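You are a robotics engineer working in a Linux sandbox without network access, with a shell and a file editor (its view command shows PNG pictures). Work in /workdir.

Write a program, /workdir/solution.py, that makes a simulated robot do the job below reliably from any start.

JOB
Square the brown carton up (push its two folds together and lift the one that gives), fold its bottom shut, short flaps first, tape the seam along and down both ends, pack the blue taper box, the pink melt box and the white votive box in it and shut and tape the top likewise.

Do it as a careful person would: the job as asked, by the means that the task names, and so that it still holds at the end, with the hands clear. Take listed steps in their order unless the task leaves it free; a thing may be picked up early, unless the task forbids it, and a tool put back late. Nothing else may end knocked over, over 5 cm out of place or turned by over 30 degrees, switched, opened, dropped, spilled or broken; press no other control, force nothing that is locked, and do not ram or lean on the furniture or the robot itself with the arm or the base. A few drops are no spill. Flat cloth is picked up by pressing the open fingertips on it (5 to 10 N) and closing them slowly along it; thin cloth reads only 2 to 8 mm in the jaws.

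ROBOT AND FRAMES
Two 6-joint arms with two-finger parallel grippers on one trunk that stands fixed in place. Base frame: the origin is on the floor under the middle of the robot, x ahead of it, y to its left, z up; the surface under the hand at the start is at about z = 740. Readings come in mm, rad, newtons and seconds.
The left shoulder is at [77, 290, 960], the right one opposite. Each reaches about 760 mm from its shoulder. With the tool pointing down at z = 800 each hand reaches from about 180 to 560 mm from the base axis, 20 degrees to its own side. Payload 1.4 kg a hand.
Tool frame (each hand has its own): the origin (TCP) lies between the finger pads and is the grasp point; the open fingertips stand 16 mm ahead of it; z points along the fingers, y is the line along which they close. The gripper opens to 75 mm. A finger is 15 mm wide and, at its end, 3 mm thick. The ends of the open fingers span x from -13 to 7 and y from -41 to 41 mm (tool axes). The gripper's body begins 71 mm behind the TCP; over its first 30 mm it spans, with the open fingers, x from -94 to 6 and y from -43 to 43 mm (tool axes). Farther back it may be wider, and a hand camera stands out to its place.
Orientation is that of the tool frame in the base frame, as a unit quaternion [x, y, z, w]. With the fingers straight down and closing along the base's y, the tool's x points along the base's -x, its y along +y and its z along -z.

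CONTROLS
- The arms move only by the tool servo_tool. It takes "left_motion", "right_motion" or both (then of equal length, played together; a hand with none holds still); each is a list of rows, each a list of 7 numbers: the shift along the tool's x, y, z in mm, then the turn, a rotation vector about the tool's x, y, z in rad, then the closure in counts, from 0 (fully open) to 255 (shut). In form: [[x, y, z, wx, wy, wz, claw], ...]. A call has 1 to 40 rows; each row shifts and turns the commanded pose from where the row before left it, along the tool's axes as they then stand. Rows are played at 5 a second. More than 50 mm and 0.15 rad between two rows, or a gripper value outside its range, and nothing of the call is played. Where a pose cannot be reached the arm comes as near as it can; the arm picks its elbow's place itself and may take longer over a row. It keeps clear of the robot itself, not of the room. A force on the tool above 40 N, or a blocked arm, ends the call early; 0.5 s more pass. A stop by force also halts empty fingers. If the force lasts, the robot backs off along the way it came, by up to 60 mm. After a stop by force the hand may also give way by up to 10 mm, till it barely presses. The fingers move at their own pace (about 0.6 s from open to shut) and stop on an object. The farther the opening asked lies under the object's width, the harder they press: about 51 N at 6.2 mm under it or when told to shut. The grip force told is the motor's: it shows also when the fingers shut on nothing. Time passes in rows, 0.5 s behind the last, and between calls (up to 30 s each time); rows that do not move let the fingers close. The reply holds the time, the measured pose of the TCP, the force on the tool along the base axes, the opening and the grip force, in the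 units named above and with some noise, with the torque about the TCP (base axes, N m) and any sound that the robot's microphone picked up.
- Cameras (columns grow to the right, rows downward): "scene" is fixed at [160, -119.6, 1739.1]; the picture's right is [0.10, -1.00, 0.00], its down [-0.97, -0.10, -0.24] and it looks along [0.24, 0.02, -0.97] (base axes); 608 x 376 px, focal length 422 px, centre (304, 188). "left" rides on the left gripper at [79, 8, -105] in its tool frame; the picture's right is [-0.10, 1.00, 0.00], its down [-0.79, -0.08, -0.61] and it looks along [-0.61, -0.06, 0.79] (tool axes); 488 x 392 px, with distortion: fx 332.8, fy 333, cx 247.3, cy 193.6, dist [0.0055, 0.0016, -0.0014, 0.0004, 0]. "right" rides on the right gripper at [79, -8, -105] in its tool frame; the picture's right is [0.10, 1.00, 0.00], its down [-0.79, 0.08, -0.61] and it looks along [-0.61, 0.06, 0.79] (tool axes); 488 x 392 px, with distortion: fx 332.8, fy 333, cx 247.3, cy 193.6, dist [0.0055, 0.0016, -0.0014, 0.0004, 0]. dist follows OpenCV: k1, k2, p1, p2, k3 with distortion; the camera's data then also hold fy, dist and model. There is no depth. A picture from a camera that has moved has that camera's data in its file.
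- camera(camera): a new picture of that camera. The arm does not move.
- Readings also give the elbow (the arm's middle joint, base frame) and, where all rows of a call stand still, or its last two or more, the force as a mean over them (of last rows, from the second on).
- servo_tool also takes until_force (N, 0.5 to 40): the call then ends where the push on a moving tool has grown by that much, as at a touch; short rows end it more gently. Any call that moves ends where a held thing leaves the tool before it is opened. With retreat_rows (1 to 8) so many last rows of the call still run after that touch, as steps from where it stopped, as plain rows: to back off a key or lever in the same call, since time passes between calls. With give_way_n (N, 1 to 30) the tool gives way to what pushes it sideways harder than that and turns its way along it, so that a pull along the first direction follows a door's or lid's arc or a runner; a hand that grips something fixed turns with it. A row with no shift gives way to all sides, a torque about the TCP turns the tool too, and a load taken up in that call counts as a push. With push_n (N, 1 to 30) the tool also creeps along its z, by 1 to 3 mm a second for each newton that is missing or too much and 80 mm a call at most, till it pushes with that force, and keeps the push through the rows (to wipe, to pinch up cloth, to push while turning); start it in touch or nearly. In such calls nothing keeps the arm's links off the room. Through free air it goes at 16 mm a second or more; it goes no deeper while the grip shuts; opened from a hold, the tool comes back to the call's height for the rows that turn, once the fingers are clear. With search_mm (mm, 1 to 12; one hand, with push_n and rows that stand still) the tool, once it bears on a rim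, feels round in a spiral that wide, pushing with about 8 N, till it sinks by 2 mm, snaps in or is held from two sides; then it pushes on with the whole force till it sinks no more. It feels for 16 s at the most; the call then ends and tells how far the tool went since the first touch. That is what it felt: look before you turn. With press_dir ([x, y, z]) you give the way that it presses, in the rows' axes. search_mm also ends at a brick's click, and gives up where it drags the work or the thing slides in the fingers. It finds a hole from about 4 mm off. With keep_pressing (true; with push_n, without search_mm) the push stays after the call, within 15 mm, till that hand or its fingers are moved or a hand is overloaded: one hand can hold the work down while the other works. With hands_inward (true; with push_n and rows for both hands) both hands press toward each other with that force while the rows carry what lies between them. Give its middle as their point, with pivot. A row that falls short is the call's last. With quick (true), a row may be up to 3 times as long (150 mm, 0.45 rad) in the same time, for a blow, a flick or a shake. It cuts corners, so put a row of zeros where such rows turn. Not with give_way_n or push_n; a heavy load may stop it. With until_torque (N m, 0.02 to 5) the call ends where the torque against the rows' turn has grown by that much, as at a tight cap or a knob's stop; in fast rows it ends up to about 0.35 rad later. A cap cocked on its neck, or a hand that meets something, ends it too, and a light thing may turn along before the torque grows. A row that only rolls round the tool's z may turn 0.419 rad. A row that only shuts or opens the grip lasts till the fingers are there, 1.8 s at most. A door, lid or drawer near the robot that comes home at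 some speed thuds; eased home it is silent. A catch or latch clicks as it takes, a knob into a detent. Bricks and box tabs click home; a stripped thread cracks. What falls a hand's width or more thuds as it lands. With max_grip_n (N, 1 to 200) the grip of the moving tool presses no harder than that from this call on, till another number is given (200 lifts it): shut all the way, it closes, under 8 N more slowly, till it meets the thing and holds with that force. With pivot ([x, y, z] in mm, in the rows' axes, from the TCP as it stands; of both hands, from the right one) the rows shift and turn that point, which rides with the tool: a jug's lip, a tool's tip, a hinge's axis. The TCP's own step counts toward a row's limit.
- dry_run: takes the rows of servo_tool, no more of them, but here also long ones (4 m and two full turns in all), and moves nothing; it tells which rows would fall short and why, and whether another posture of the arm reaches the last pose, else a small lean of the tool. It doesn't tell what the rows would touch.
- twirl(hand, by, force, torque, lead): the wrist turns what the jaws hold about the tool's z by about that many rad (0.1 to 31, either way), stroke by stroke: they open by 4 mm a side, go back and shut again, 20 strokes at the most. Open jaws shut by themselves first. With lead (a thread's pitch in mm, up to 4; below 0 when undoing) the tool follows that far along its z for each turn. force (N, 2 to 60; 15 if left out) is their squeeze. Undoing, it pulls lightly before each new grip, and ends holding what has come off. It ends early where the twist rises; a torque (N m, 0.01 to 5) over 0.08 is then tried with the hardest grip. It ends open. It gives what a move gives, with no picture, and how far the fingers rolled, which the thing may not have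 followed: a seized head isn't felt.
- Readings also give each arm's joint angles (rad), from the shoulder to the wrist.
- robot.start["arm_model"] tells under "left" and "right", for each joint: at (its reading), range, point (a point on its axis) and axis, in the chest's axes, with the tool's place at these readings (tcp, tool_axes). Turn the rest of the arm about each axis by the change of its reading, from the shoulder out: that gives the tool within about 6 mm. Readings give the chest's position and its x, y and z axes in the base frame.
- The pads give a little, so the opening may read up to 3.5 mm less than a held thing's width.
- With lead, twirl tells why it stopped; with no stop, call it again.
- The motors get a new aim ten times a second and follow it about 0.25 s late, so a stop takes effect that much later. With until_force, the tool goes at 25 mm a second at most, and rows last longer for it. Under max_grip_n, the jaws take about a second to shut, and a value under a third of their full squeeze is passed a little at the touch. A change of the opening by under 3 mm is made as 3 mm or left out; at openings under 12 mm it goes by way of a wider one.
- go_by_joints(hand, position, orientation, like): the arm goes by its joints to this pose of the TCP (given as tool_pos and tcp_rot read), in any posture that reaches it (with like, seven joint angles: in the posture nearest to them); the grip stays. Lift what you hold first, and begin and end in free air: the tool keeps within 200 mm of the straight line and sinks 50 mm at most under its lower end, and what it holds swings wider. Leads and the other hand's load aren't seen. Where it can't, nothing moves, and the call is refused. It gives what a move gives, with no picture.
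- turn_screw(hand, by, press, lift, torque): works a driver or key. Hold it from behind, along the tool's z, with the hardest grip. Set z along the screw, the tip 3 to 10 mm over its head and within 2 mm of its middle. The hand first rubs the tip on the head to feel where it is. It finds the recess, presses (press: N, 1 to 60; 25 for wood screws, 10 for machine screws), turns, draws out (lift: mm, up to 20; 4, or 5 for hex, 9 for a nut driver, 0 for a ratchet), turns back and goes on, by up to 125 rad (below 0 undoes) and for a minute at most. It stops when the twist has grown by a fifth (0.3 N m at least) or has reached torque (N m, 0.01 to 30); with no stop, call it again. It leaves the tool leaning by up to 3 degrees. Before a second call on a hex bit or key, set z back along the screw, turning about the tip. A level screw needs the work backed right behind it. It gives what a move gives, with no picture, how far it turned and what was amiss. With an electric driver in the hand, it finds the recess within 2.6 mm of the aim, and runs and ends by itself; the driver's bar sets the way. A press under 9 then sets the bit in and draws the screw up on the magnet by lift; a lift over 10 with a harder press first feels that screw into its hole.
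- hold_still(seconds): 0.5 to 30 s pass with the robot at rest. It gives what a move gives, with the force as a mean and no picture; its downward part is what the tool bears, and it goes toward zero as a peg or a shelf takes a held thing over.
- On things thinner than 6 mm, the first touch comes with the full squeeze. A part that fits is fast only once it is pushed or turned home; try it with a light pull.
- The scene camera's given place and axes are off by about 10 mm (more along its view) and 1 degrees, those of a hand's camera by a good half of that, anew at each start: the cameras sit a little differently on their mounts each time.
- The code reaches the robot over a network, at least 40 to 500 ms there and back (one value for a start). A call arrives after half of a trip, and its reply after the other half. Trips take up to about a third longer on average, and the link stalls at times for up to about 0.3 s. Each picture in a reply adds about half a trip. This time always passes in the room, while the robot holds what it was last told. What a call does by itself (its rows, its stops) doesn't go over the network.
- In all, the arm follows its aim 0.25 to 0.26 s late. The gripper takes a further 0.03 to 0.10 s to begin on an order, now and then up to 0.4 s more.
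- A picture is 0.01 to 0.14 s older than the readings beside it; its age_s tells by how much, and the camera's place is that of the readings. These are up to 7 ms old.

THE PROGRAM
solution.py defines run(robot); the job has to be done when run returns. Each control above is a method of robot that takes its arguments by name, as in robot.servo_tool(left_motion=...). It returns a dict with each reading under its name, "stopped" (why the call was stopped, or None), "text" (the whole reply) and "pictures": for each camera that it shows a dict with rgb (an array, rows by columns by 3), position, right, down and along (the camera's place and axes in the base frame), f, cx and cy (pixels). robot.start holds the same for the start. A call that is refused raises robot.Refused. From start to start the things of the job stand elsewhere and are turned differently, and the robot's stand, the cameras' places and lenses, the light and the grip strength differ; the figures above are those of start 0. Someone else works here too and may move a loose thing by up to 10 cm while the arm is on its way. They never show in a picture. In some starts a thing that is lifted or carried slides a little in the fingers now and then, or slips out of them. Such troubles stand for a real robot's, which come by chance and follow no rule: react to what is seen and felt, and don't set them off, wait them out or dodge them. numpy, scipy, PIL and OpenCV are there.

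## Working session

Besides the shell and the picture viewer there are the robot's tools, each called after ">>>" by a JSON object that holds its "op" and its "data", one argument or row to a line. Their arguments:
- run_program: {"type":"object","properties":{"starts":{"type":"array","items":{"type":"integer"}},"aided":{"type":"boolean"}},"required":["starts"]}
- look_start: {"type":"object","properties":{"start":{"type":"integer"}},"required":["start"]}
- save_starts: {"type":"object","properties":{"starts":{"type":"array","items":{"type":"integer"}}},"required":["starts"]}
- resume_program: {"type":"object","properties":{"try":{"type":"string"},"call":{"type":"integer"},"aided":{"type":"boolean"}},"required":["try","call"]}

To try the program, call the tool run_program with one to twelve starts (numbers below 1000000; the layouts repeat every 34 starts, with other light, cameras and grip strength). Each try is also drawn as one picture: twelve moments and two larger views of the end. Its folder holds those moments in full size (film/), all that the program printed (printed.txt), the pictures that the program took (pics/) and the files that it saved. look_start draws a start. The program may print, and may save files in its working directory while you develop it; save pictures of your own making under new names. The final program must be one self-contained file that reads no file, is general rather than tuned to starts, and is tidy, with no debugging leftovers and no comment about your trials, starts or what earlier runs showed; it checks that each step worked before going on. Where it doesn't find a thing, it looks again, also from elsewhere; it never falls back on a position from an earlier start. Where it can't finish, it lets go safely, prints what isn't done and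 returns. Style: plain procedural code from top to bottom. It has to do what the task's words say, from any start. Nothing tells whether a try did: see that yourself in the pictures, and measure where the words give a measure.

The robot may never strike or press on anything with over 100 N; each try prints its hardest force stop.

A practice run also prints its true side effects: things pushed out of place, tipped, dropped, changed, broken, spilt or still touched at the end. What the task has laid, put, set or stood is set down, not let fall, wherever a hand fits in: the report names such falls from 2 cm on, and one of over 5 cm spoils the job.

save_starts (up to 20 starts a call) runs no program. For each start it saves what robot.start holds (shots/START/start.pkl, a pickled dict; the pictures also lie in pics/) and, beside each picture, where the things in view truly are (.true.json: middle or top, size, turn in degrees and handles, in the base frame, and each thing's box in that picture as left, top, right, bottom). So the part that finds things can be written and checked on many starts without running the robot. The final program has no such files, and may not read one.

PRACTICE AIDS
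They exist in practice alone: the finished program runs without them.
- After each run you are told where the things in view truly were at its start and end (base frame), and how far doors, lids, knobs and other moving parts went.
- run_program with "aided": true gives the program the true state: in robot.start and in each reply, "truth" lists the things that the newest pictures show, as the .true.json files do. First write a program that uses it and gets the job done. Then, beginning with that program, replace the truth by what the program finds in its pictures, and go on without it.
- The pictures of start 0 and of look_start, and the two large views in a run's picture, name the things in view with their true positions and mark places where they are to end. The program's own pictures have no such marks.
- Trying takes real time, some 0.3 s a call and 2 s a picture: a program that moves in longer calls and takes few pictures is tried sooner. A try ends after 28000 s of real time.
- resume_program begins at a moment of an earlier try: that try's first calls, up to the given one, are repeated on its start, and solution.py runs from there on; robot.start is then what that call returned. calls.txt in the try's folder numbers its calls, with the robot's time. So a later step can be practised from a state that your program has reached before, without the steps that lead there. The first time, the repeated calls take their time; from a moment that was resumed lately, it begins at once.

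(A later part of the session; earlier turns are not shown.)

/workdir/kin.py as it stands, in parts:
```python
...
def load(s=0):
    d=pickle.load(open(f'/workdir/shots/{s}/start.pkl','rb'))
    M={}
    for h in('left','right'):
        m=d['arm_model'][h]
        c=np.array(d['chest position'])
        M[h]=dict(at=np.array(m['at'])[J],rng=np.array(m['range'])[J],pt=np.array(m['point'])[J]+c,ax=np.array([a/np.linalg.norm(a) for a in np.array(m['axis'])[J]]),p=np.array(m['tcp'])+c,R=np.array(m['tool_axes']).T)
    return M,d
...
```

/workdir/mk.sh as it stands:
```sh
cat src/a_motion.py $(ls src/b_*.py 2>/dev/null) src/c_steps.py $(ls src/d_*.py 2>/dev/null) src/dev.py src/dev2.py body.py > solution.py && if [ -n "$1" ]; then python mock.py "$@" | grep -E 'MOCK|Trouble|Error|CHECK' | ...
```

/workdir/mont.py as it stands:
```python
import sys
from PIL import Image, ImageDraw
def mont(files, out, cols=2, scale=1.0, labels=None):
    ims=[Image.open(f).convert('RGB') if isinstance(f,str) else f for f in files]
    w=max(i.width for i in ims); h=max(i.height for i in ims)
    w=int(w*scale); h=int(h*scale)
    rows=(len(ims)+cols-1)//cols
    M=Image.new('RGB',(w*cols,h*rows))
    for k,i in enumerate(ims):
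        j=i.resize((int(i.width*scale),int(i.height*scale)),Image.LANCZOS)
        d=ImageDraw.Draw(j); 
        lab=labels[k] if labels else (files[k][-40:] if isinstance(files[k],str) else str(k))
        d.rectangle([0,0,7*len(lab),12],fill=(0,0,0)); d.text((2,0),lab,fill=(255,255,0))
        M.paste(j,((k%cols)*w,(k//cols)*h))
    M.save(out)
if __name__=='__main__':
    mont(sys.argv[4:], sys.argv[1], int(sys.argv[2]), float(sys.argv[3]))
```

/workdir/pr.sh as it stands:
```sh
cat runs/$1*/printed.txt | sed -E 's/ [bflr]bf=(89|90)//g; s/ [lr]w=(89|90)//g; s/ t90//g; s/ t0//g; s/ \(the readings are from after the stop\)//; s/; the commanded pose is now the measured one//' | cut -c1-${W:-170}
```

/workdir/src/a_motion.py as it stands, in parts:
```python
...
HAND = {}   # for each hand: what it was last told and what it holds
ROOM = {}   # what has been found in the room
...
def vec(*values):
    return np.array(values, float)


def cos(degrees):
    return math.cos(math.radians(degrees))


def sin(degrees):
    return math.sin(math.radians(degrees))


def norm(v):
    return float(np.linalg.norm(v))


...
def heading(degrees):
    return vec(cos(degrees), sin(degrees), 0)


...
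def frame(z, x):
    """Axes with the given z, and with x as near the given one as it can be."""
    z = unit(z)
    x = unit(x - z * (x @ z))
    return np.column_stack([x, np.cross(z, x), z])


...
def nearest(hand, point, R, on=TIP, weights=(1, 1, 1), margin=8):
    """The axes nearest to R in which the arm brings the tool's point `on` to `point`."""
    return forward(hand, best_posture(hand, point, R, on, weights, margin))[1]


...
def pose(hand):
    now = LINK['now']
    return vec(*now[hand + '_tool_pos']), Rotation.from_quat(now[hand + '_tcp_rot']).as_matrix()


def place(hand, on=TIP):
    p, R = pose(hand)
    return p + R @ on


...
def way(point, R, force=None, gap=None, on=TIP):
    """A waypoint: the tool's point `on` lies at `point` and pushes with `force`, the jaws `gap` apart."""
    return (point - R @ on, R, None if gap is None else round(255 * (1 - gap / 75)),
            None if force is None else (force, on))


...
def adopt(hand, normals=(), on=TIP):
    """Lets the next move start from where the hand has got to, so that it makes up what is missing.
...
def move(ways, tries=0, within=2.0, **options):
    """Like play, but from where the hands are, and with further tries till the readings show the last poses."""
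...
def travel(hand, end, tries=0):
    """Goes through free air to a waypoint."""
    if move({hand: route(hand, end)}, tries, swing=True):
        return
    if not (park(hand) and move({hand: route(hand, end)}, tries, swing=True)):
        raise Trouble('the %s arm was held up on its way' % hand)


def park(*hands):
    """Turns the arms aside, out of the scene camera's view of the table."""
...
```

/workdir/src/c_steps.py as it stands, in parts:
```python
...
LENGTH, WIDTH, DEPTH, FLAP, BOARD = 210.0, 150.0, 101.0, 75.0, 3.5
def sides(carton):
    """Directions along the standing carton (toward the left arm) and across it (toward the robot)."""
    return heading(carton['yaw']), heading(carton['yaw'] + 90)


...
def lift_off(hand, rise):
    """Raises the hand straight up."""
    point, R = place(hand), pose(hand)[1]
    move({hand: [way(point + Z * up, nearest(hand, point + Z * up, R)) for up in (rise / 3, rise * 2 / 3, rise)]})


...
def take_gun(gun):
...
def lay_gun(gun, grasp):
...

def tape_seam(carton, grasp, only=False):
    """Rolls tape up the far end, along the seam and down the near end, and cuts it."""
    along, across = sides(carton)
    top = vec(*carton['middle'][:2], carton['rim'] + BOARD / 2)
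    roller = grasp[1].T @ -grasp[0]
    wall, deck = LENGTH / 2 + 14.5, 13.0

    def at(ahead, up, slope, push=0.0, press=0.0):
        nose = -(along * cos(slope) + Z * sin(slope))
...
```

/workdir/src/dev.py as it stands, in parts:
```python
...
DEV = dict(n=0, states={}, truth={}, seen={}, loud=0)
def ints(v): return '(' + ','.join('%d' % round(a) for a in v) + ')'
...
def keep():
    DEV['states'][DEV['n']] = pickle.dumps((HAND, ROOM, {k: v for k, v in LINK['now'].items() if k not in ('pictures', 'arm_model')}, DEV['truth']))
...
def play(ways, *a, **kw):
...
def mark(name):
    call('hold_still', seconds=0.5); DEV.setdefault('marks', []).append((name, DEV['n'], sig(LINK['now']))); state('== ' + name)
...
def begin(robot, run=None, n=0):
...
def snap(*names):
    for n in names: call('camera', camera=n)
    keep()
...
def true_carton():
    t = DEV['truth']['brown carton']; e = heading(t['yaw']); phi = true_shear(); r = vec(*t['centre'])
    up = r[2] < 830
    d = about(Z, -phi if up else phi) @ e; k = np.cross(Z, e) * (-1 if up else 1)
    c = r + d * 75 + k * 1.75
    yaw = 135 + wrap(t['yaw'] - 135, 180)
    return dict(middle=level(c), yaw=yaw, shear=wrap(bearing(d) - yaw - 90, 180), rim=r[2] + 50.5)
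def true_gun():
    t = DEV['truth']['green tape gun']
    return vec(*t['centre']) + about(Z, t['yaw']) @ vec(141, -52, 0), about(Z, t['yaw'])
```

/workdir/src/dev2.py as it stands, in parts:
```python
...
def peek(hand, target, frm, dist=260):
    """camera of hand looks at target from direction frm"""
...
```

```bash
cd /workdir && python - <<'EOF'
s=open('src/c_steps.py').read()
i=s.index('def tape_seam')
s=s[:i]+'''def steady(carton):
    """Moves the left hand from the seam onto the far long flap, where it holds the carton down."""
    along, across = sides(carton)
    point, R = place('left'), pose('left')[1]
    move(dict(left=[way(point, R), way(point + Z * 25 + along * 10, R, gap=0)]), shift=10)
    point = vec(*carton['middle'][:2], carton['rim'] + BOARD / 2) + along * 45 - across * 58
    R = nearest('left', point, frame(-0.45 * along + 0.5 * across - 0.7 * Z, along))
    move(dict(left=[way(point + Z * 25, R), way(point + Z * 6, R)]), tries=1)
    play(dict(left=[way(point, R, -Z * 4)]))
    adopt('left', [Z])
    play(dict(left=[way(point, R, -Z * force) for force in (9, 14, 18)]))


def tape_seam(carton, grasp):
    """Rolls tape up the far end, along the seam and down the near end, and cuts it."""
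    along, across = sides(carton)
    top = vec(*carton['middle'][:2], carton['rim'] + BOARD / 2)
    roller = grasp[1].T @ -grasp[0]
    wall, deck = LENGTH / 2 + BOARD + 12.5, 12.5

    def at(ahead, up, slope, push=0.0, press=0.0):
        nose = -(along * cos(slope) + Z * sin(slope))
        R = frame(np.cross(nose, Z * cos(slope) - along * sin(slope)), nose) @ grasp[1]
        return way(top + along * ahead + Z * up, R, along * push - Z * press, on=roller)

    def show(station):
        P = place('right', roller) - top; print('   #%d' % DEV['n'], station, ints((P @ along, P @ across, P[2])), ints(10 * vec((top - top0) @ along, (top - top0) @ across, (top - top0)[2])), end='')
        t = DEV['seen'].get('green tape gun'); c = true_carton()
        if t:
            G = pose('right')[1] @ grasp[1].T; d = vec(*t['centre']) - place('right', roller) - G @ vec(-141, 52, 0); print(' true', ints((d @ along, d @ across, d[2])), ints(((c['middle'] - top0) @ along, (c['middle'] - top0) @ across, c['yaw'] - carton['yaw'])), end='')
        print(); keep()

    def roll(*stations):
        for station in stations:
            adopt('right', [along, Z], roller)
            play(dict(right=[at(*station)]), shift=6, turn=0.05); show(station)

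    def fly(*stations):
        for station in stations:
            move(dict(right=[at(*station)]), shift=8); show(station)

    def beyond(direction, distance):
        return direction * ((place('right', roller) - top) @ direction - distance)

    top0 = top
    travel('right', at(-wall - 10, 45, 84))
    move(dict(right=[at(-wall - 10, 22, 84)]), tries=2); snap('left', 'scene'); show('look')
    fly((-wall - 32, 10, 86), (-wall - 32, -55, 86), (-wall - 25, -55, 86))
    roll((-wall, -55, 86, 1), (-wall, -55, 86, 3.5))
    shift = beyond(along, -wall + 2); top = top + shift
    roll((-wall, -55, 86, 4.5), (-wall, -37, 86, 4.5, -1), (-wall, -19, 86, 4.5, -1), (-wall - 3, -8, 85), (-wall - 3, 24, 80))
    fly((-84, 24, 76)); snap('left')
    roll((-84, deck, 76, 0, 2), (-84, deck, 76, 0, 4))
    top = top + beyond(Z, deck)
    roll((-84, deck, 76, 0, 5), (-62, deck, 78, 1, 5), (-40, deck, 78, 1, 5)); snap('left')
    steady(carton)
    for ahead, slope in ((-15, 75), (15, 68), (45, 55), (65, 45), (78, 38)):
        roll((ahead, deck, slope, 0, 5))
        top = top + beyond(Z, deck - 2) * 0.7
    snap('left', 'scene')
    top = top - shift * 0.35
    for _ in range(6):
        top = top - beyond(along, 95) * 0
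        if (place('right', roller) - top) @ along > 92: break
        roll((HAND_AHEAD(roller, top, along) + 6, deck, 36, 0, 5))
    snap('left', 'scene')
    roll((96, deck + 3, 36))
    fly((96, deck + 6, 36), (wall + 12, deck + 4, 34), (wall + 12, -13, 34))
    roll((wall, -13, 34, -1.5), (wall, -13, 34, -3.5))
    top = top + beyond(along, wall - 2); snap('left')
    roll((wall, -13, 34, -4.5), (wall, -32, 34, -4.5, 1), (wall, -52, 34, -4.5, 1), (wall, -52, 48, -3), (wall + 20, -52, 50))
    fly((wall + 20, 50, 50))


def HAND_AHEAD(roller, top, along):
    return (HAND['right']['goal'][0] + HAND['right']['goal'][1] @ roller - top) @ along
'''
open('src/c_steps.py','w').write(s)
EOF
cat > body.py <<'EOF'
def body(robot):
    begin(robot, '079', 548); ROOM['upright'] = 1; DEV.update(mc=(435, -100), me=145, boxes=0)
    c = true_carton(); ROOM['blocks'] = [(c['middle'], heading(c['yaw']), (110, 80), c['rim'] + 5)]
    ROOM['gun'] = true_gun(); grasp = ROOM['grasp'] = take_gun(ROOM['gun']); snap('right'); mark('taken')
    tape_seam(c, grasp); mark('taped'); along, across = sides(c)
    lay_gun(ROOM['gun'], grasp); lift_off('left', 60); park(); snap('scene'); mark('parked')
    top = vec(*c['middle'][:2], c['rim'])
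    peek('left', top + along * 105 - Z * 30, along + Z * 0.8 - across * 0.3); park()
    peek('right', top - along * 105 - Z * 30, -along + Z * 0.9 + across * 0.6); park()
EOF
sh mk.sh 079 548
```

```text
MOCK: out of reach right [ 469.3 -244.3  825.6] 93.36909754619927
MOCK: out of reach right [ 470.7 -244.5  812.6] 98.4118725372861
MOCK: out of reach right [ 471.3 -244.7  799.1] 105.7103448272605
MOCK: out of reach right [ 471.8 -245.   785.6] 114.49226982190153
MOCK: out of reach right [ 471.5 -245.3  771.7] 124.89039228363045
MOCK: out of reach right [ 471.1 -245.7  757.7] 136.51097195804311
MOCK: out of reach right [ 469.8 -246.2  743.4] 149.29888128575772
MOCK: out of reach right [ 468.5 -246.6  729.1] 163.23365305537416
MOCK: out of reach right [ 466.1 -247.2  714.4] 178.10866169397403
MOCK: out of reach right [ 463.7 -247.7  699.7] 194.22376340806002
MOCK: out of reach right [ 460.1 -248.3  684.8] 211.21235672862912
MOCK: out of reach right [ 456.5 -248.8  669.8] 227.80835716980107
MOCK: out of reach right [ 461.6 -219.3  666.9] 267.265374635408
MOCK: out of reach right [ 464.9 -189.8  665.3] 310.2965022252476
MOCK: out of reach right [ 466.4 -160.3  665.1] 350.63538696889253
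MOCK: out of reach right [ 466.2 -131.   666.3] 386.1527699088683
MOCK: out of reach right [ 465.7 -104.3  667.5] 414.5243541840677
MOCK: out of reach right [463.9 -77.8 669.7] 438.6694470364601
MOCK: out of reach right [460.7 -51.7 673. ] 457.94204898247636
MOCK: out of reach right [456.1 -26.1 677.4] 452.89781346783
MOCK: out of reach right [450.1  -1.  682.7] 447.61657818598127
MOCK: out of reach right [450.1  -1.  682.7] 451.3757792012049
plan:268 <- plan:1064 <- play:286 <- play:975 <- move:310 <- lay_gun:866 <- body:1093 <- run:1023 Trouble('a pose is out of reach')
MOCK END, time 1224
```

```bash
cd /workdir && cat >> src/dev2.py <<'EOF'
if os.environ.get('MOCK'):
    _command = command
    def command(hand, q, trail, push):
        load, HAND[hand]['load'] = HAND[hand]['load'], None; out = _command(hand, q, trail, None); HAND[hand]['load'] = load; return out
EOF
python - <<'EOF'
s=open('src/c_steps.py').read()
a=s.index("    for _ in range(6):\n        top = top - beyond(along, 95) * 0"); b=s.index("    snap('left', 'scene')\n    roll((96")
s=s[:a]+"""    for ahead in (86, 93, 99, 105):
        if (place('right', roller) - top) @ along < 93:
            roll((ahead, deck, 36, 0, 5))
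"""+s[b:]
s=s[:s.index("\n\ndef HAND_AHEAD")]
open('src/c_steps.py','w').write(s)
EOF
sh mk.sh 079 548
```

```text
CHECK #584 apart 24 shelf 124 margin 32 roll:908
CHECK #600 apart 23 shelf 48 margin 29 roll:908
CHECK #601 apart 20 shelf 28 margin 27 roll:908
CHECK #602 apart 21 shelf 31 margin 27 roll:908
CHECK #603 apart 24 shelf 56 margin 28 roll:908
MOCK END, time 1240
```

>>> {"op": "resume_program", "data": {
  "try": "079_start28",
  "call": 548,
  "aided": true
}}

```text
start 28: the program ran to its end; ended at 1251 s after 78 calls; force stops 0; side effects: none; picture: runs/080_start28/film.png
truly, at the start (base frame, mm): brown carton middle [408.0, -63.0, 742.0], turned -90.0 degrees; blue taper box middle [382.0, 196.0, 753.0], turned -5.0 degrees; brown carton inside top [363.0, -63.0, 818.0], turned -90.0 degrees; pink melt box middle [396.0, 113.0, 757.0], turned -6.0 degrees; white votive box middle [555.0, 207.0, 760.0], turned 157.0 degrees; brown carton front bottom flap middle [319.0, -64.0, 742.0], turned to 0.0 degrees (shut 90.0, open 0.0); brown carton left bottom flap middle [322.0, -33.0, 748.0], turned to 0.0 degrees (shut 90.0, open 0.0); brown carton left wall middle [407.0, -33.0, 748.0], turned to 2.0 degrees (shut 90.0, open 0.0); brown carton back bottom flap middle [319.0, -213.0, 751.0], turned to 0.0 degrees (shut 90.0, open 0.0); purple wax rosette middle [398.0, 336.0, 766.0], turned 132.0 degrees; brown carton back wall middle [408.0, -213.0, 751.0], turned to 178.0 degrees (shut 90.0, open 0.0); teal wax rosette middle [458.0, 336.0, 766.0], turned -154.0 degrees; pink wax bloom middle [398.0, 394.0, 766.0], turned 95.0 degrees; brown carton left top flap middle [492.0, -33.0, 748.0], turned to 0.0 degrees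 (shut 90.0, open 0.0); brown carton front top flap middle [496.0, -63.0, 742.0], turned to 0.0 degrees (shut 90.0, open 0.0); plant board middle [458.0, 365.0, 750.0], turned -90.0 degrees
truly, at the end (base frame, mm): brown carton middle [393.0, -164.0, 792.0], turned 145.0 degrees; pink wax bloom middle [398.0, 394.0, 766.0], turned 95.0 degrees; green tape gun middle [422.0, -441.0, 769.0], turned 71.0 degrees; concrete candle trough middle [478.0, 590.0, 763.0], turned -90.0 degrees; purple wax rosette middle [398.0, 336.0, 766.0], turned 132.0 degrees
truly, parts that move: brown carton front bottom flap turns from 90 (shut) to 0 (open) degrees: 0 at the start, 0 to 90.1 on the way, 90 at the end; brown carton left bottom flap turns from 90 (shut) to 0 (open) degrees: 0 at the start, 0 to 89.7 on the way, 89.7 at the end; brown carton left wall turns from 90 (shut) to 0 (open) degrees: 2 at the start, 2 to 89.2 on the way, 89.2 at the end; brown carton back bottom flap turns from 90 (shut) to 0 (open) degrees: 0 at the start, 0 to 0 on the way, 0 at the end; brown carton back wall turns from 90 (shut) to 0 (open) degrees: 178 at the start, 90.8 to 178 on the way, 90.8 at the end; brown carton left top flap turns from 90 (shut) to 0 (open) degrees: 0 at the start, 0 to 149.9 on the way, 90 at the end; brown carton front top flap turns from 90 (shut) to 0 (open) degrees: 0 at the start, -7.5 to 90.4 on the way, 90 at the end; brown carton right top flap turns from 90 (shut) to 0 (open) degrees: 66.5 at the start, 66.5 to 149.6 on the way, 90 at the end
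-19, 86, 4.5, -1) (-117,-2,-29) (46,0,0) true (-4,3,-3) (-1,-1,0)
   #569 (-124.0, -8, 85) (-124,7,-24) (46,0,0) true (0,3,-4) (-1,-1,0)
   #570 (-124.0, 24, 80) (-123,1,11) (46,0,0) true (-1,4,-3) (-1,-1,0)
   #571 (-84, 24, 76) (-84,-3,28) (46,0,0) true (0,5,-3) (-1,-1,0)
   #573 heard: snap, rip
   #573 (-84, 12.5, 76, 0, 2) (-82,5,14) (46,0,0) true (0,4,-2) (-1,-1,0)
   #574 (-84, 12.5, 76, 0, 4) (-81,1,13) (46,0,0) true (-1,5,-1) (-1,-1,0)
   #575 (-84, 12.5, 76, 0, 5) (-81,1,12) (46,0,9) true (-2,4,-1) (-1,-1,0)
   #576 heard: rip
   #576 (-62, 12.5, 78, 1, 5) (-57,-5,13) (46,0,9) true (-2,4,-2) (-1,-1,0)
   #577 heard: rip
   #577 (-40, 12.5, 78, 1, 5) (-32,-1,13) (46,0,9) true (-2,4,-2) (-1,-1,0)
   #584 heard: rip
   #584 (-15, 12.5, 75, 0, 5) (-13,2,13) (46,0,9) true (-1,5,-2) (-1,0,0)
   #585 heard: rip
   #585 (15, 12.5, 68, 0, 5) (12,4,11) (46,0,26) true (-1,5,-2) (-1,0,0)
   #586 heard: rip, rip
   #586 (45, 12.5, 55, 0, 5) (46,3,8) (46,0,27) true (-1,5,0) (-1,0,0)
   #587 heard: rip
   #587 (65, 12.5, 45, 0, 5) (61,0,7) (46,0,9) true (-1,4,0) (-1,0,0)
   #588 (78, 12.5, 38, 0, 5) (74,-2,8) (46,0,-13) true (-1,5,0) (-1,0,0)
   #591 heard: rip
   #591 (86, 12.5, 36, 0, 5) (82,-2,9) (30,0,-30) true (-1,4,0) (-1,0,0)
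   #592 (93, 12.5, 36, 0, 5) (90,-1,9) (30,0,-30) true (-1,5,1) (-1,0,0)
   #593 (99, 12.5, 36, 0, 5) (97,1,9) (30,0,-30) true (-2,4,1) (-1,0,0)
   #596 (96, 15.5, 36) (95,-3,17) (30,0,-30) true (2,4,-1) (-1,0,0)
   #597 (96, 18.5, 36) (95,-1,18) (30,0,-30) true (0,5,-1) (-1,0,0)
   #598 (133.0, 16.5, 34) (132,0,18) (30,0,-30) true (0,4,0) (-1,0,0)
   #599 (133.0, -13, 34) (135,-2,-11) (30,0,-30) true (-1,4,0) (-1,0,0)
   #600 heard: rip
   #600 (121.0, -13, 34, -1.5) (122,1,-11) (30,0,-30) true (2,4,-1) (-1,0,0)
   #601 (121.0, -13, 34, -3.5) (120,1,-10) (30,0,-30) true (3,4,-1) (-1,0,0)
   #603 (121.0, -13, 34, -4.5) (118,2,-11) (44,0,-30) true (3,3,-1) (-1,0,0)
   #604 heard: rip
   #604 (121.0, -32, 34, -4.5, 1) (119,0,-31) (44,0,-30) true (3,3,0) (-1,0,0)
   #605 heard: rip, snap, rip
   #605 (121.0, -52, 34, -4.5, 1) (120,0,-53) (44,0,-30) true (2,3,-1) (-1,0,0)
   #606 (121.0, -52, 48, -3) (120,-5,-48) (44,0,-30) true (2,4,-2) (-1,0,0)
   #607 (141.0, -52, 50) (142,3,-54) (44,0,-30) true (-2,5,-2) (-1,0,0)
   #608 heard: snap
   #608 (141.0, 50, 50) (141,-1,48) (44,0,-30) true (1,4,-2) (-1,0,0)
 #609 1199s == taped root(393,-164,792) y145 t90 btf=90 ftf=90 ltf=90 rtf=90 rw=89
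 #620 1227s == parked root(393,-164,792) y145 t90
```

```bash
cd /workdir && sh pr.sh 080 | head -22; ls runs/080_start28/pics/*.png | xargs -n1 basename | tr '\n' ' '; cd runs/080_start28/pics && python ../../../mont.py /workdir/view/m.png 4 0.8 $(ls *.png | tail -n +2)
```

```text
 #554 1110s == taken root(392,-163,792) y145 btf=90 ftf=90 ltf=90 rtf=90
   #560 look (-127,0,23) (0,0,0) true (1,3,-3) (0,0,0)
   #561 (-153.0, 10, 86) (-158,0,11) (0,0,0) true (2,1,-3) (0,0,0)
   #562 (-153.0, -55, 86) (-154,-1,-49) (0,0,0) true (0,2,-3) (0,0,0)
   #563 (-146.0, -55, 86) (-145,1,-64) (0,0,0) true (-1,4,-4) (-1,-1,0)
   #564 (-121.0, -55, 86, 1) (-118,1,-68) (0,0,0) true (-2,4,-3) (-1,-1,0)
   #565 (-121.0, -55, 86, 3.5) (-114,0,-68) (0,0,0) true (-3,4,-3) (-1,-1,0)
   #566 heard: rip
   #566 (-121.0, -55, 86, 4.5) (-117,0,-68) (46,0,0) true (-5,4,-3) (-1,-1,0)
   #567 heard: rip, snap, rip
   #567 (-121.0, -37, 86, 4.5, -1) (-117,-2,-47) (46,0,0) true (-5,4,-3) (-1,-1,0)
   #568 heard: rip
   #568 (-121.0, -19, 86, 4.5, -1) (-117,-2,-29) (46,0,0) true (-4,3,-3) (-1,-1,0)
   #569 (-124.0, -8, 85) (-124,7,-24) (46,0,0) true (0,3,-4) (-1,-1,0)
   #570 (-124.0, 24, 80) (-123,1,11) (46,0,0) true (-1,4,-3) (-1,-1,0)
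   #571 (-84, 24, 76) (-84,-3,28) (46,0,0) true (0,5,-3) (-1,-1,0)
   #573 heard: snap, rip
   #573 (-84, 12.5, 76, 0, 2) (-82,5,14) (46,0,0) true (0,4,-2) (-1,-1,0)
   #574 (-84, 12.5, 76, 0, 4) (-81,1,13) (46,0,0) true (-1,5,-1) (-1,-1,0)
   #575 (-84, 12.5, 76, 0, 5) (-81,1,12) (46,0,9) true (-2,4,-1) (-1,-1,0)
   #576 heard: rip
   #576 (-62, 12.5, 78, 1, 5) (-57,-5,13) (46,0,9) true (-2,4,-2) (-1,-1,0)
620_right.png 626_left.png 627_scene.png 639_left.png 645_left.png 656_left.png 657_scene.png 661_left.png 662_scene.png 669_left.png 686_scene.png 689_left.png 692_right.png 
```

View /workdir/view/m.png

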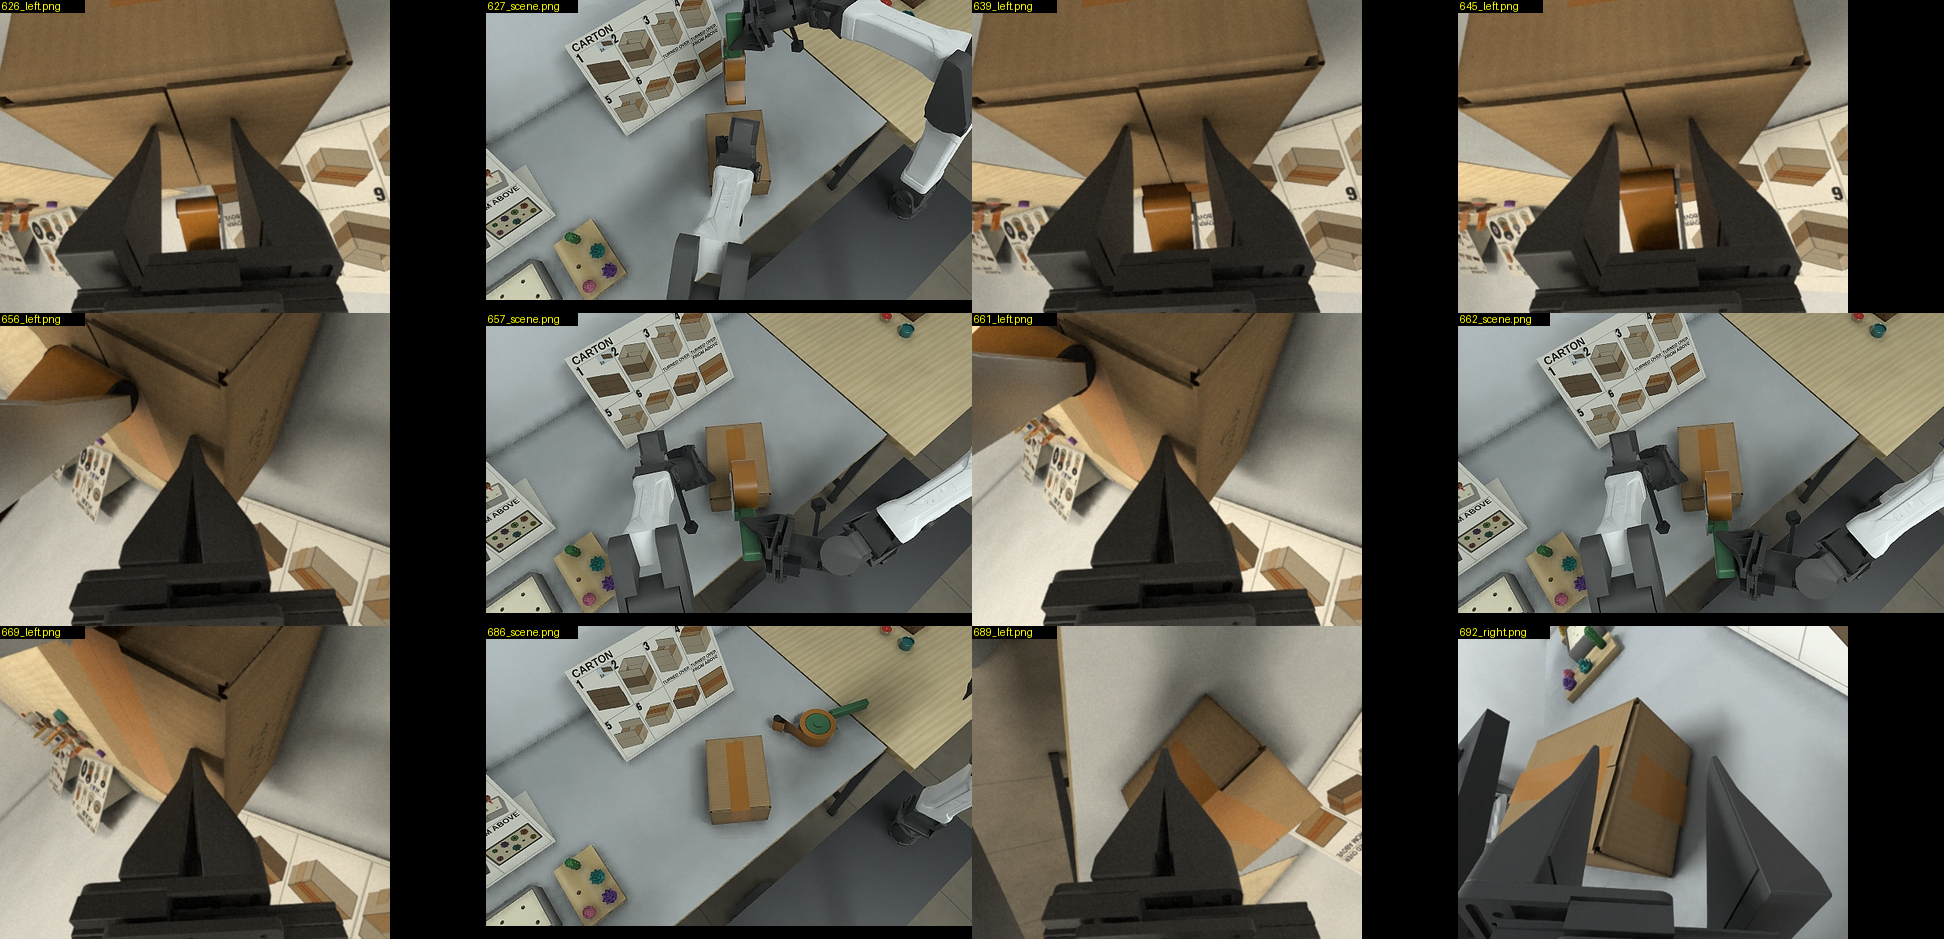

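```bash
cd /workdir
cat lay.py; python lay.py
```

```text
import json,glob,numpy as np
def things(s):
    T={}
    for f in glob.glob(f'/workdir/shots/{s}/pics/*.true.json'):
        for t in json.load(open(f))['things']: T[t['name']]=t
    return T
REF={'purple wax rosette':(348,286),'teal wax rosette':(408,286),'pink wax bloom':(348,344),'plant board':(408,315),'green tape gun':(412,-493),'carton leaflet':(767,-180),'tall wax cactus':(468,315)}
def shift(T):
    for k,v in REF.items():
        if k in T: return np.array(T[k]['centre'][:2])-v
if __name__=='__main__':
  for s in range(34):
    T=things(s); d=shift(T)
    f=lambda n: '%4d %4d %4d'%(*T[n]['centre'][:2],T[n]['yaw']) if n in T else '   -    -    -'
    print('%2d'%s,'d',d if d is None else '%4d %4d'%tuple(d),'| C',f('brown carton'),'| B',f('blue taper box'),'| P',f('pink melt box'),'| W',f('white votive box'),'| G',f('green tape gun'))
  names={}
  for s in range(34):
    T=things(s); d=shift(T)
    for k,t in T.items():
        if 'brown' not in k and ' box' not in k and 'centre' in t and d is not None: names.setdefault(k,[]).append([*(np.array(t['centre'][:2])-d),t['centre'][2],t.get('yaw',0),*t.get('size',[0,0,0])])
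  for k,v in names.items(): print(k,len(v),np.min(v,0),np.max(v,0)[:4])
 0 d    0    0 | C  378 -105  -90 | B  374  208    2 | P  308  113   13 | W  562   83  116 | G    -    -    -
 1 d    0  -50 | C  354 -190  -69 | B  305  115  -13 | P  280   -3    1 | W  475   58 -121 | G    -    -    -
 2 d  100  -50 | C    -    -    - | B  456  144  178 | P  389   23 -169 | W  641   47  -28 | G    -    -    -
 3 d   50    0 | C  453 -145  -78 | B  377  168 -171 | P  490   57   -9 | W  612   90  -90 | G    -    -    -
 4 d  150  100 | C  513  -79  -83 | B  479  277 -178 | P  455  144   -8 | W  728  294   58 | G    -    -    -
 5 d   50  100 | C  428  -58  -73 | B  564  310    2 | P  342  209 -169 | W  554  181  -54 | G    -    -    -
 6 d  100  -50 | C  478 -155  -90 | B  448  100    2 | P  423   15   -4 | W  631  120  120 | G    -    -    -
 7 d  100   50 | C  474  -61  -79 | B  721  151 -122 | P  411  109    7 | W  558  176  142 | G    -    -    -
 8 d  100  -50 | C    -    -    - | B  512   73 -124 | P  355   11 -169 | W  368  119   39 | G    -    -    -
 9 d  150  -50 | C    -    -    - | B  640  112  -19 | P  482  111    6 | W  683    4    2 | G    -    -    -
10 d  100   50 | C  435  -85  -91 | B  485  228    5 | P  465  116  114 | W  613  126 -169 | G    -    -    -
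11 d  100 -100 | C  429 -194  -86 | B  622   74 -148 | P  464  -10  149 | W  620  -39    1 | G    -    -    -
12 d  150 -100 | C  488 -231  -99 | B  521   78  -33 | P  436  -44   10 | W  702  -30   24 | G    -    -    -
13 d  150    0 | C  528 -105  -90 | B  458  185  155 | P  473   65   -4 | W  700  106  105 | G    -    -    -
14 d  100  -50 | C    -    -    - | B  469  122   18 | P  393   29  176 | W  672  132   61 | G    -    -    -
15 d    0    0 | C  422 -120 -102 | B  394  181    0 | P  386   63 -177 | W  553   79    2 | G    -    -    -
16 d  100    0 | C  498 -128  -99 | B  429  183    2 | P  395  108   -7 | W  601   84  150 | G    -    -    -
17 d   50    0 | C  428 -105  -90 | B  500  104 -110 | P  359  116 -158 | W  614  112  106 | G    -    -    -
18 d   50   50 | C  428  -55  -90 | B  398  200    2 | P  396  118    5 | W  628  174 -110 | G    -    -    -
19 d    0  -50 | C    -    -    - | B  348  100    2 | P  323   15   -4 | W  546   51   79 | G    -    -    -
20 d  150  -50 | C  491 -165  -63 | B  461  105   11 | P  436   -2  177 | W  672  -43  -72 | G    -    -    -
21 d   50    0 | C  458 -144 -119 | B  479  169   -7 | P  335   70  -18 | W  563   58  142 | G    -    -    -
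22 d  150  100 | C  461  -20  -94 | B  574  238    0 | P  508  168    2 | W  434  309    8 | G    -    -    -
23 d    0   50 | C  411 -144  -12 | B  391  189  -96 | P  538  227   14 | W  541   98  -38 | G  412 -443    6
24 d    0    0 | C  378 -105  -90 | B  348  150    2 | P  323   65   -4 | W  602   99   79 | G    -    -    -
25 d  150  100 | C  510  -60  -87 | B  471  296  -12 | P  403  177   87 | W  659  198  -13 | G    -    -    -
26 d   50    0 | C  375 -165   11 | B  380  178  -10 | P  374   54 -157 | W  514   77 -174 | G    -    -    -
27 d    0    0 | C  419 -142  -98 | B  575  157  -87 | P  394  100  163 | W  275  197   97 | G    -    -    -
28 d   50   50 | C  408  -63  -90 | B  382  196   -5 | P  396  113   -6 | W  555  207  157 | G    -    -    -
29 d  150  -50 | C    -    -    - | B  470  129  -20 | P  549   22    8 | W  740  101   15 | G    -    -    -
30 d   50  -50 | C    -    -    - | B  449  135  -15 | P  346   11 -172 | W  541   23  160 | G    -    -    -
31 d   50   50 | C  337  -21  -83 | B  388  248   -7 | P  490  130   -2 | W  623  120  107 | G    -    -    -
32 d  100  -50 | C    -    -    - | B  458  126  -12 | P  662  111  -25 | W  484    9  -19 | G    -    -    -
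33 d   50 -100 | C    -    -    - | B  374   78 -159 | P  342  -35   18 | W  543    4  152 | G    -    -    -
purple wax rosette 32 [348. 286. 766. 132.  38.  38.  39.] [348. 286. 766. 132.]
teal wax rosette 27 [ 408.  286.  766. -154.   40.   40.   39.] [ 408.  286.  766. -154.]
pink wax bloom 32 [348. 344. 766.  95.  34.  34.  39.] [348. 344. 766.  95.]
concrete candle trough 18 [428. 540. 763. -90. 250. 120.  46.] [428. 540. 763. -90.]
plant board 21 [408. 315. 750. -90. 112. 176.  20.] [408. 315. 750. -90.]
tall wax cactus 10 [ 468.  315.  782. -117.   24.   24.   71.] [ 468.  315.  782. -117.]
yellow wax bloom 10 [348. 736. 766. -53.  34.  34.  39.] [348. 736. 766. -53.]
wooden tube wick 4 [408. 736. 771. -90.   8.   8.  52.] [408. 736. 771. -90.]
green tape gun 1 [ 412. -493.  769.    6.  307.  125.   58.] [ 412. -493.  769.    6.]
```

```bash
cd /workdir && ls shots/0/pics && python - <<'EOF'
import cv2,glob,numpy as np
ims=[]
for s in range(34):
    im=cv2.imread(glob.glob(f'shots/{s}/pics/*scene.png')[0]); im=cv2.resize(im,(330,204),interpolation=cv2.INTER_AREA); cv2.putText(im,str(s),(3,14),0,0.5,(0,255,255),2); ims.append(im)
ims+= [ims[0]*0]*2
cv2.imwrite('view/m.png',np.vstack([np.hstack(ims[i:i+6]) for i in range(0,36,6)]))
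EOF
```

```text
000_left.json
000_left.png
000_left.true.json
000_right.json
000_right.png
000_right.true.json
000_scene.json
000_scene.png
000_scene.true.json
```

View /workdir/view/m.png

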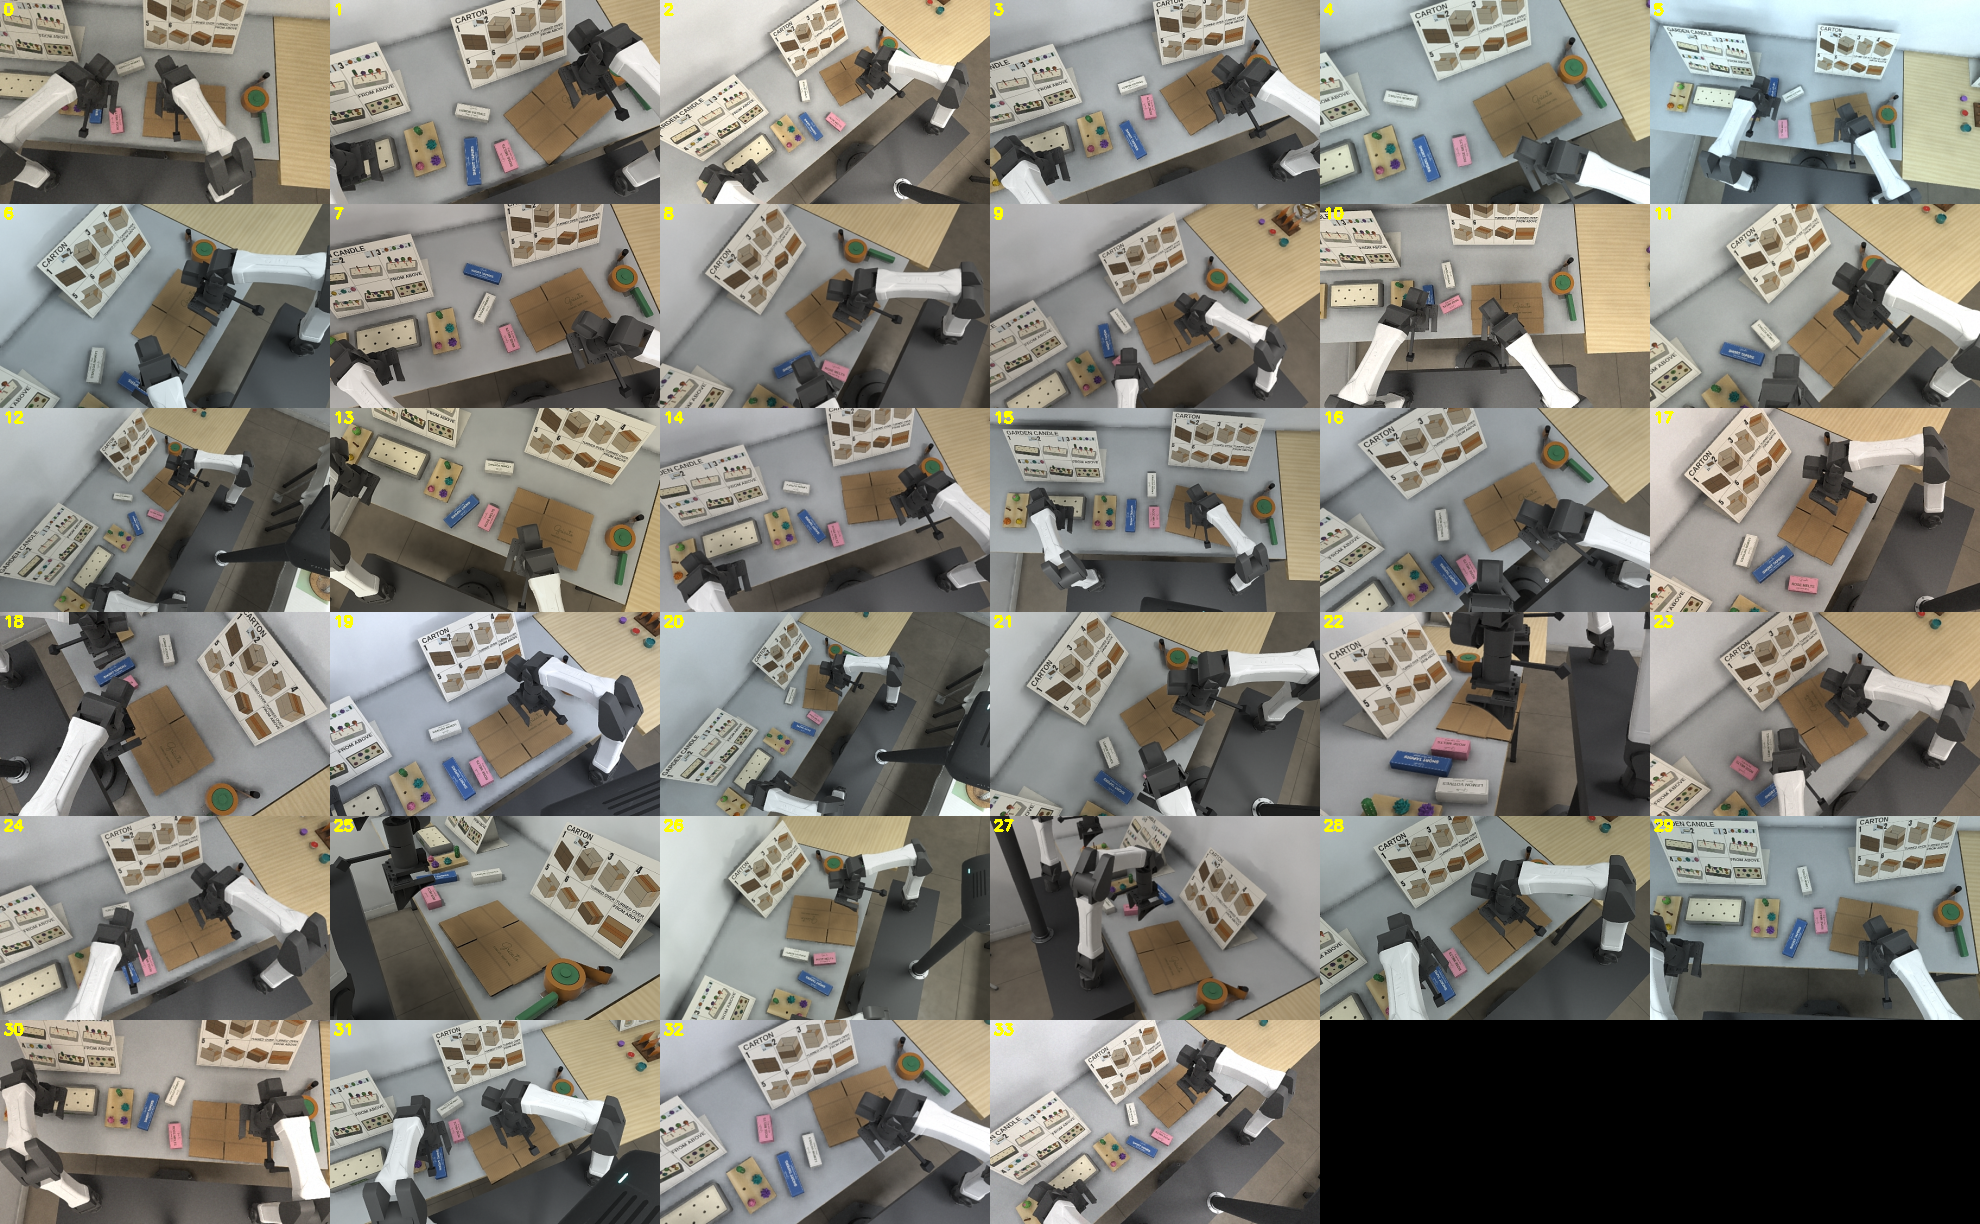

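>>> {"op": "save_starts", "data": {
  "starts": [34,35,36,37,38,39,40,41,42,43,44,45,46,47,48,49,56,59,61,90]
}}

```text
shots/34: start.pkl, pics/000_scene.true.json, pics/000_right.true.json, pics/000_left.true.json
shots/35: start.pkl, pics/000_scene.true.json, pics/000_right.true.json, pics/000_left.true.json
shots/36: start.pkl, pics/000_scene.true.json, pics/000_right.true.json, pics/000_left.true.json
shots/37: start.pkl, pics/000_scene.true.json, pics/000_right.true.json, pics/000_left.true.json
shots/38: start.pkl, pics/000_scene.true.json, pics/000_right.true.json, pics/000_left.true.json
shots/39: start.pkl, pics/000_scene.true.json, pics/000_right.true.json, pics/000_left.true.json
shots/40: start.pkl, pics/000_scene.true.json, pics/000_right.true.json, pics/000_left.true.json
shots/41: start.pkl, pics/000_scene.true.json, pics/000_right.true.json, pics/000_left.true.json
shots/42: start.pkl, pics/000_scene.true.json, pics/000_right.true.json, pics/000_left.true.json
shots/43: start.pkl, pics/000_scene.true.json, pics/000_right.true.json, pics/000_left.true.json
shots/44: start.pkl, pics/000_scene.true.json, pics/000_right.true.json, pics/000_left.true.json
shots/45: start.pkl, pics/000_scene.true.json, pics/000_right.true.json, pics/000_left.true.json
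shots/46: start.pkl, pics/000_scene.true.json, pics/000_right.true.json, pics/000_left.true.json
shots/47: start.pkl, pics/000_scene.true.json, pics/000_right.true.json, pics/000_left.true.json
shots/48: start.pkl, pics/000_scene.true.json, pics/000_right.true.json, pics/000_left.true.json
shots/49: start.pkl, pics/000_scene.true.json, pics/000_right.true.json, pics/000_left.true.json
shots/56: start.pkl, pics/000_scene.true.json, pics/000_right.true.json, pics/000_left.true.json
shots/59: start.pkl, pics/000_scene.true.json, pics/000_right.true.json, pics/000_left.true.json
shots/61: start.pkl, pics/000_scene.true.json, pics/000_right.true.json, pics/000_left.true.json
shots/90: start.pkl, pics/000_scene.true.json, pics/000_right.true.json, pics/000_left.true.json
```

```bash
cd /workdir && python - <<'EOF'
import json,glob,numpy as np,pickle
for s in sorted(int(p.split('/')[1]) for p in glob.glob('shots/*')):
    c=json.load(open(glob.glob(f'shots/{s}/pics/*scene.json')[0])); p=np.array(c['position']);a=np.array(c['along'])
    aim=p+a*(740-p[2])/a[2]; st=pickle.load(open(f'shots/{s}/start.pkl','rb')); sh=st['pictures']['scene']['rgb'].shape
    print(s,p.round().astype(int),aim[:2].round().astype(int),'tilt %d'%np.degrees(np.arccos(-a[2])),'f %d'%c['f'],'mm/px %.1f'%(np.linalg.norm(aim-p)/c['f']),sh[:2],c.get('dist',''), end=' | ' if s%2==0 else '\n')
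EOF
```

```text
0 [ 160 -120 1739] [406 -95] tilt 13 f 422 mm/px 2.4 (376, 608)  | 1 [ 115   92 1786] [476 -40] tilt 20 f 516 mm/px 2.2 (376, 608) 
2 [ 268  182 1795] [510 -12] tilt 16 f 347 mm/px 3.2 (376, 608)  | 3 [ 151  138 1815] [505   5] tilt 19 f 459 mm/px 2.5 (376, 608) 
4 [ 316  115 1825] [610  -2] tilt 16 f 516 mm/px 2.2 (376, 608)  | 5 [ 300   19 1774] [524  46] tilt 12 f 320 mm/px 3.3 (376, 608) 
6 [ 299  153 1707] [ 543 -241] tilt 25 f 480 mm/px 2.2 (376, 608)  | 7 [ 220  199 1835] [583 112] tilt 18 f 490 mm/px 2.4 (376, 608) 
8 [ 345   93 1710] [ 527 -219] tilt 20 f 420 mm/px 2.5 (376, 608)  | 9 [ 183  138 2047] [ 656 -183] tilt 23 f 516 mm/px 2.8 (376, 608) 
10 [ 368  -64 1742] [462 -68] tilt 5 f 358 mm/px 2.8 (376, 608)  | 11 [ 215   55 1756] [ 610 -296] tilt 27 f 494 mm/px 2.3 (376, 608) 
12 [ 237  206 1833] [ 432 -110] tilt 18 f 294 mm/px 3.9 (376, 608)  | 13 [ 307  -19 1836] [494  60] tilt 10 f 471 mm/px 2.4 (376, 608) 
14 [ 224  138 1815] [536  27] tilt 17 f 413 mm/px 2.7 (376, 608)  | 15 [  85   54 2144] [440  60] tilt 14 f 516 mm/px 2.8 (376, 608) 
16 [ 395   28 1698] [547 -89] tilt 11 f 423 mm/px 2.3 (376, 608)  | 17 [ 229  257 1796] [ 470 -179] tilt 25 f 507 mm/px 2.3 (376, 608) 
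18 [ 336 -279 1713] [471 -45] tilt 15 f 471 mm/px 2.1 (376, 608)  | 19 [  44  111 1816] [ 493 -179] tilt 26 f 516 mm/px 2.3 (376, 608) 
20 [ 242  185 1808] [401 -60] tilt 15 f 287 mm/px 3.9 (376, 608)  | 21 [ 305  123 1702] [ 470 -188] tilt 20 f 417 mm/px 2.5 (376, 608) 
22 [ 285  703 1313] [443 -27] tilt 52 f 485 mm/px 1.9 (376, 608)  | 23 [ 254   89 1754] [ 504 -148] tilt 18 f 445 mm/px 2.4 (376, 608) 
24 [ 205   25 1725] [461 -88] tilt 15 f 403 mm/px 2.5 (376, 608)  | 25 [ 210 -690 1402] [589 -24] tilt 49 f 505 mm/px 2.0 (376, 608) 
26 [ 227  430 2098] [ 425 -161] tilt 24 f 516 mm/px 2.9 (376, 608)  | 27 [ -13 -898 1658] [453  16] tilt 48 f 516 mm/px 2.7 (376, 608) 
28 [ 147  159 1678] [ 481 -118] tilt 24 f 435 mm/px 2.4 (376, 608)  | 29 [ 213   10 1858] [556  23] tilt 17 f 482 mm/px 2.4 (376, 608) 
30 [ 164   15 1878] [407  31] tilt 12 f 479 mm/px 2.4 (376, 608)  | 31 [  51   93 1742] [464 -70] tilt 23 f 408 mm/px 2.7 (376, 608) 
32 [ 267  107 1814] [ 571 -110] tilt 19 f 516 mm/px 2.2 (376, 608)  | 33 [ 174  170 1766] [423 -51] tilt 17 f 360 mm/px 3.0 (376, 608) 
34 [ 122  133 1706] [ 477 -152] tilt 25 f 452 mm/px 2.4 (376, 608)  | 35 [ 159   57 1676] [ 319 -154] tilt 15 f 516 mm/px 1.9 (376, 608) 
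36 [ 189  153 1773] [614  59] tilt 22 f 516 mm/px 2.2 (376, 608)  | 37 [ 202  237 1808] [ 471 -166] tilt 24 f 440 mm/px 2.7 (376, 608) 
38 [ 196 -289 2101] [572  -5] tilt 19 f 516 mm/px 2.8 (376, 608)  | 39 [ 174 -343 2056] [504 -50] tilt 18 f 516 mm/px 2.7 (376, 608) 
40 [ 361 -173 1759] [ 518 -211] tilt 8 f 365 mm/px 2.8 (376, 608)  | 41 [ 187  271 1778] [ 610 -124] tilt 29 f 516 mm/px 2.3 (376, 608) 
42 [ 359 -248 1733] [ 549 -163] tilt 11 f 486 mm/px 2.1 (376, 608)  | 43 [ 283   38 1849] [528  38] tilt 12 f 516 mm/px 2.2 (376, 608) 
44 [ 276   42 1794] [521 -76] tilt 14 f 422 mm/px 2.6 (376, 608)  | 45 [ 373 -488 1759] [ 515 -193] tilt 17 f 478 mm/px 2.2 (376, 608) 
46 [  -12 -1072  1626] [ 569 -201] tilt 49 f 516 mm/px 2.7 (376, 608)  | 47 [ 349  194 1842] [ 549 -143] tilt 19 f 452 mm/px 2.6 (376, 608) 
48 [ 276  272 1797] [ 572 -186] tilt 27 f 477 mm/px 2.5 (376, 608)  | 49 [  84 -655 1434] [ 503 -137] tilt 43 f 481 mm/px 2.0 (376, 608) 
56 [ 329  383 1744] [442  -1] tilt 21 f 473 mm/px 2.3 (376, 608)  | 59 [ 339  -82 1796] [510 -93] tilt 9 f 409 mm/px 2.6 (376, 608) 
61 [ 231  -14 1800] [373  95] tilt 9 f 408 mm/px 2.6 (376, 608) 
90 [ 281  300 1649] [454 -13] tilt 21 f 412 mm/px 2.4 (376, 608)  | 
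```

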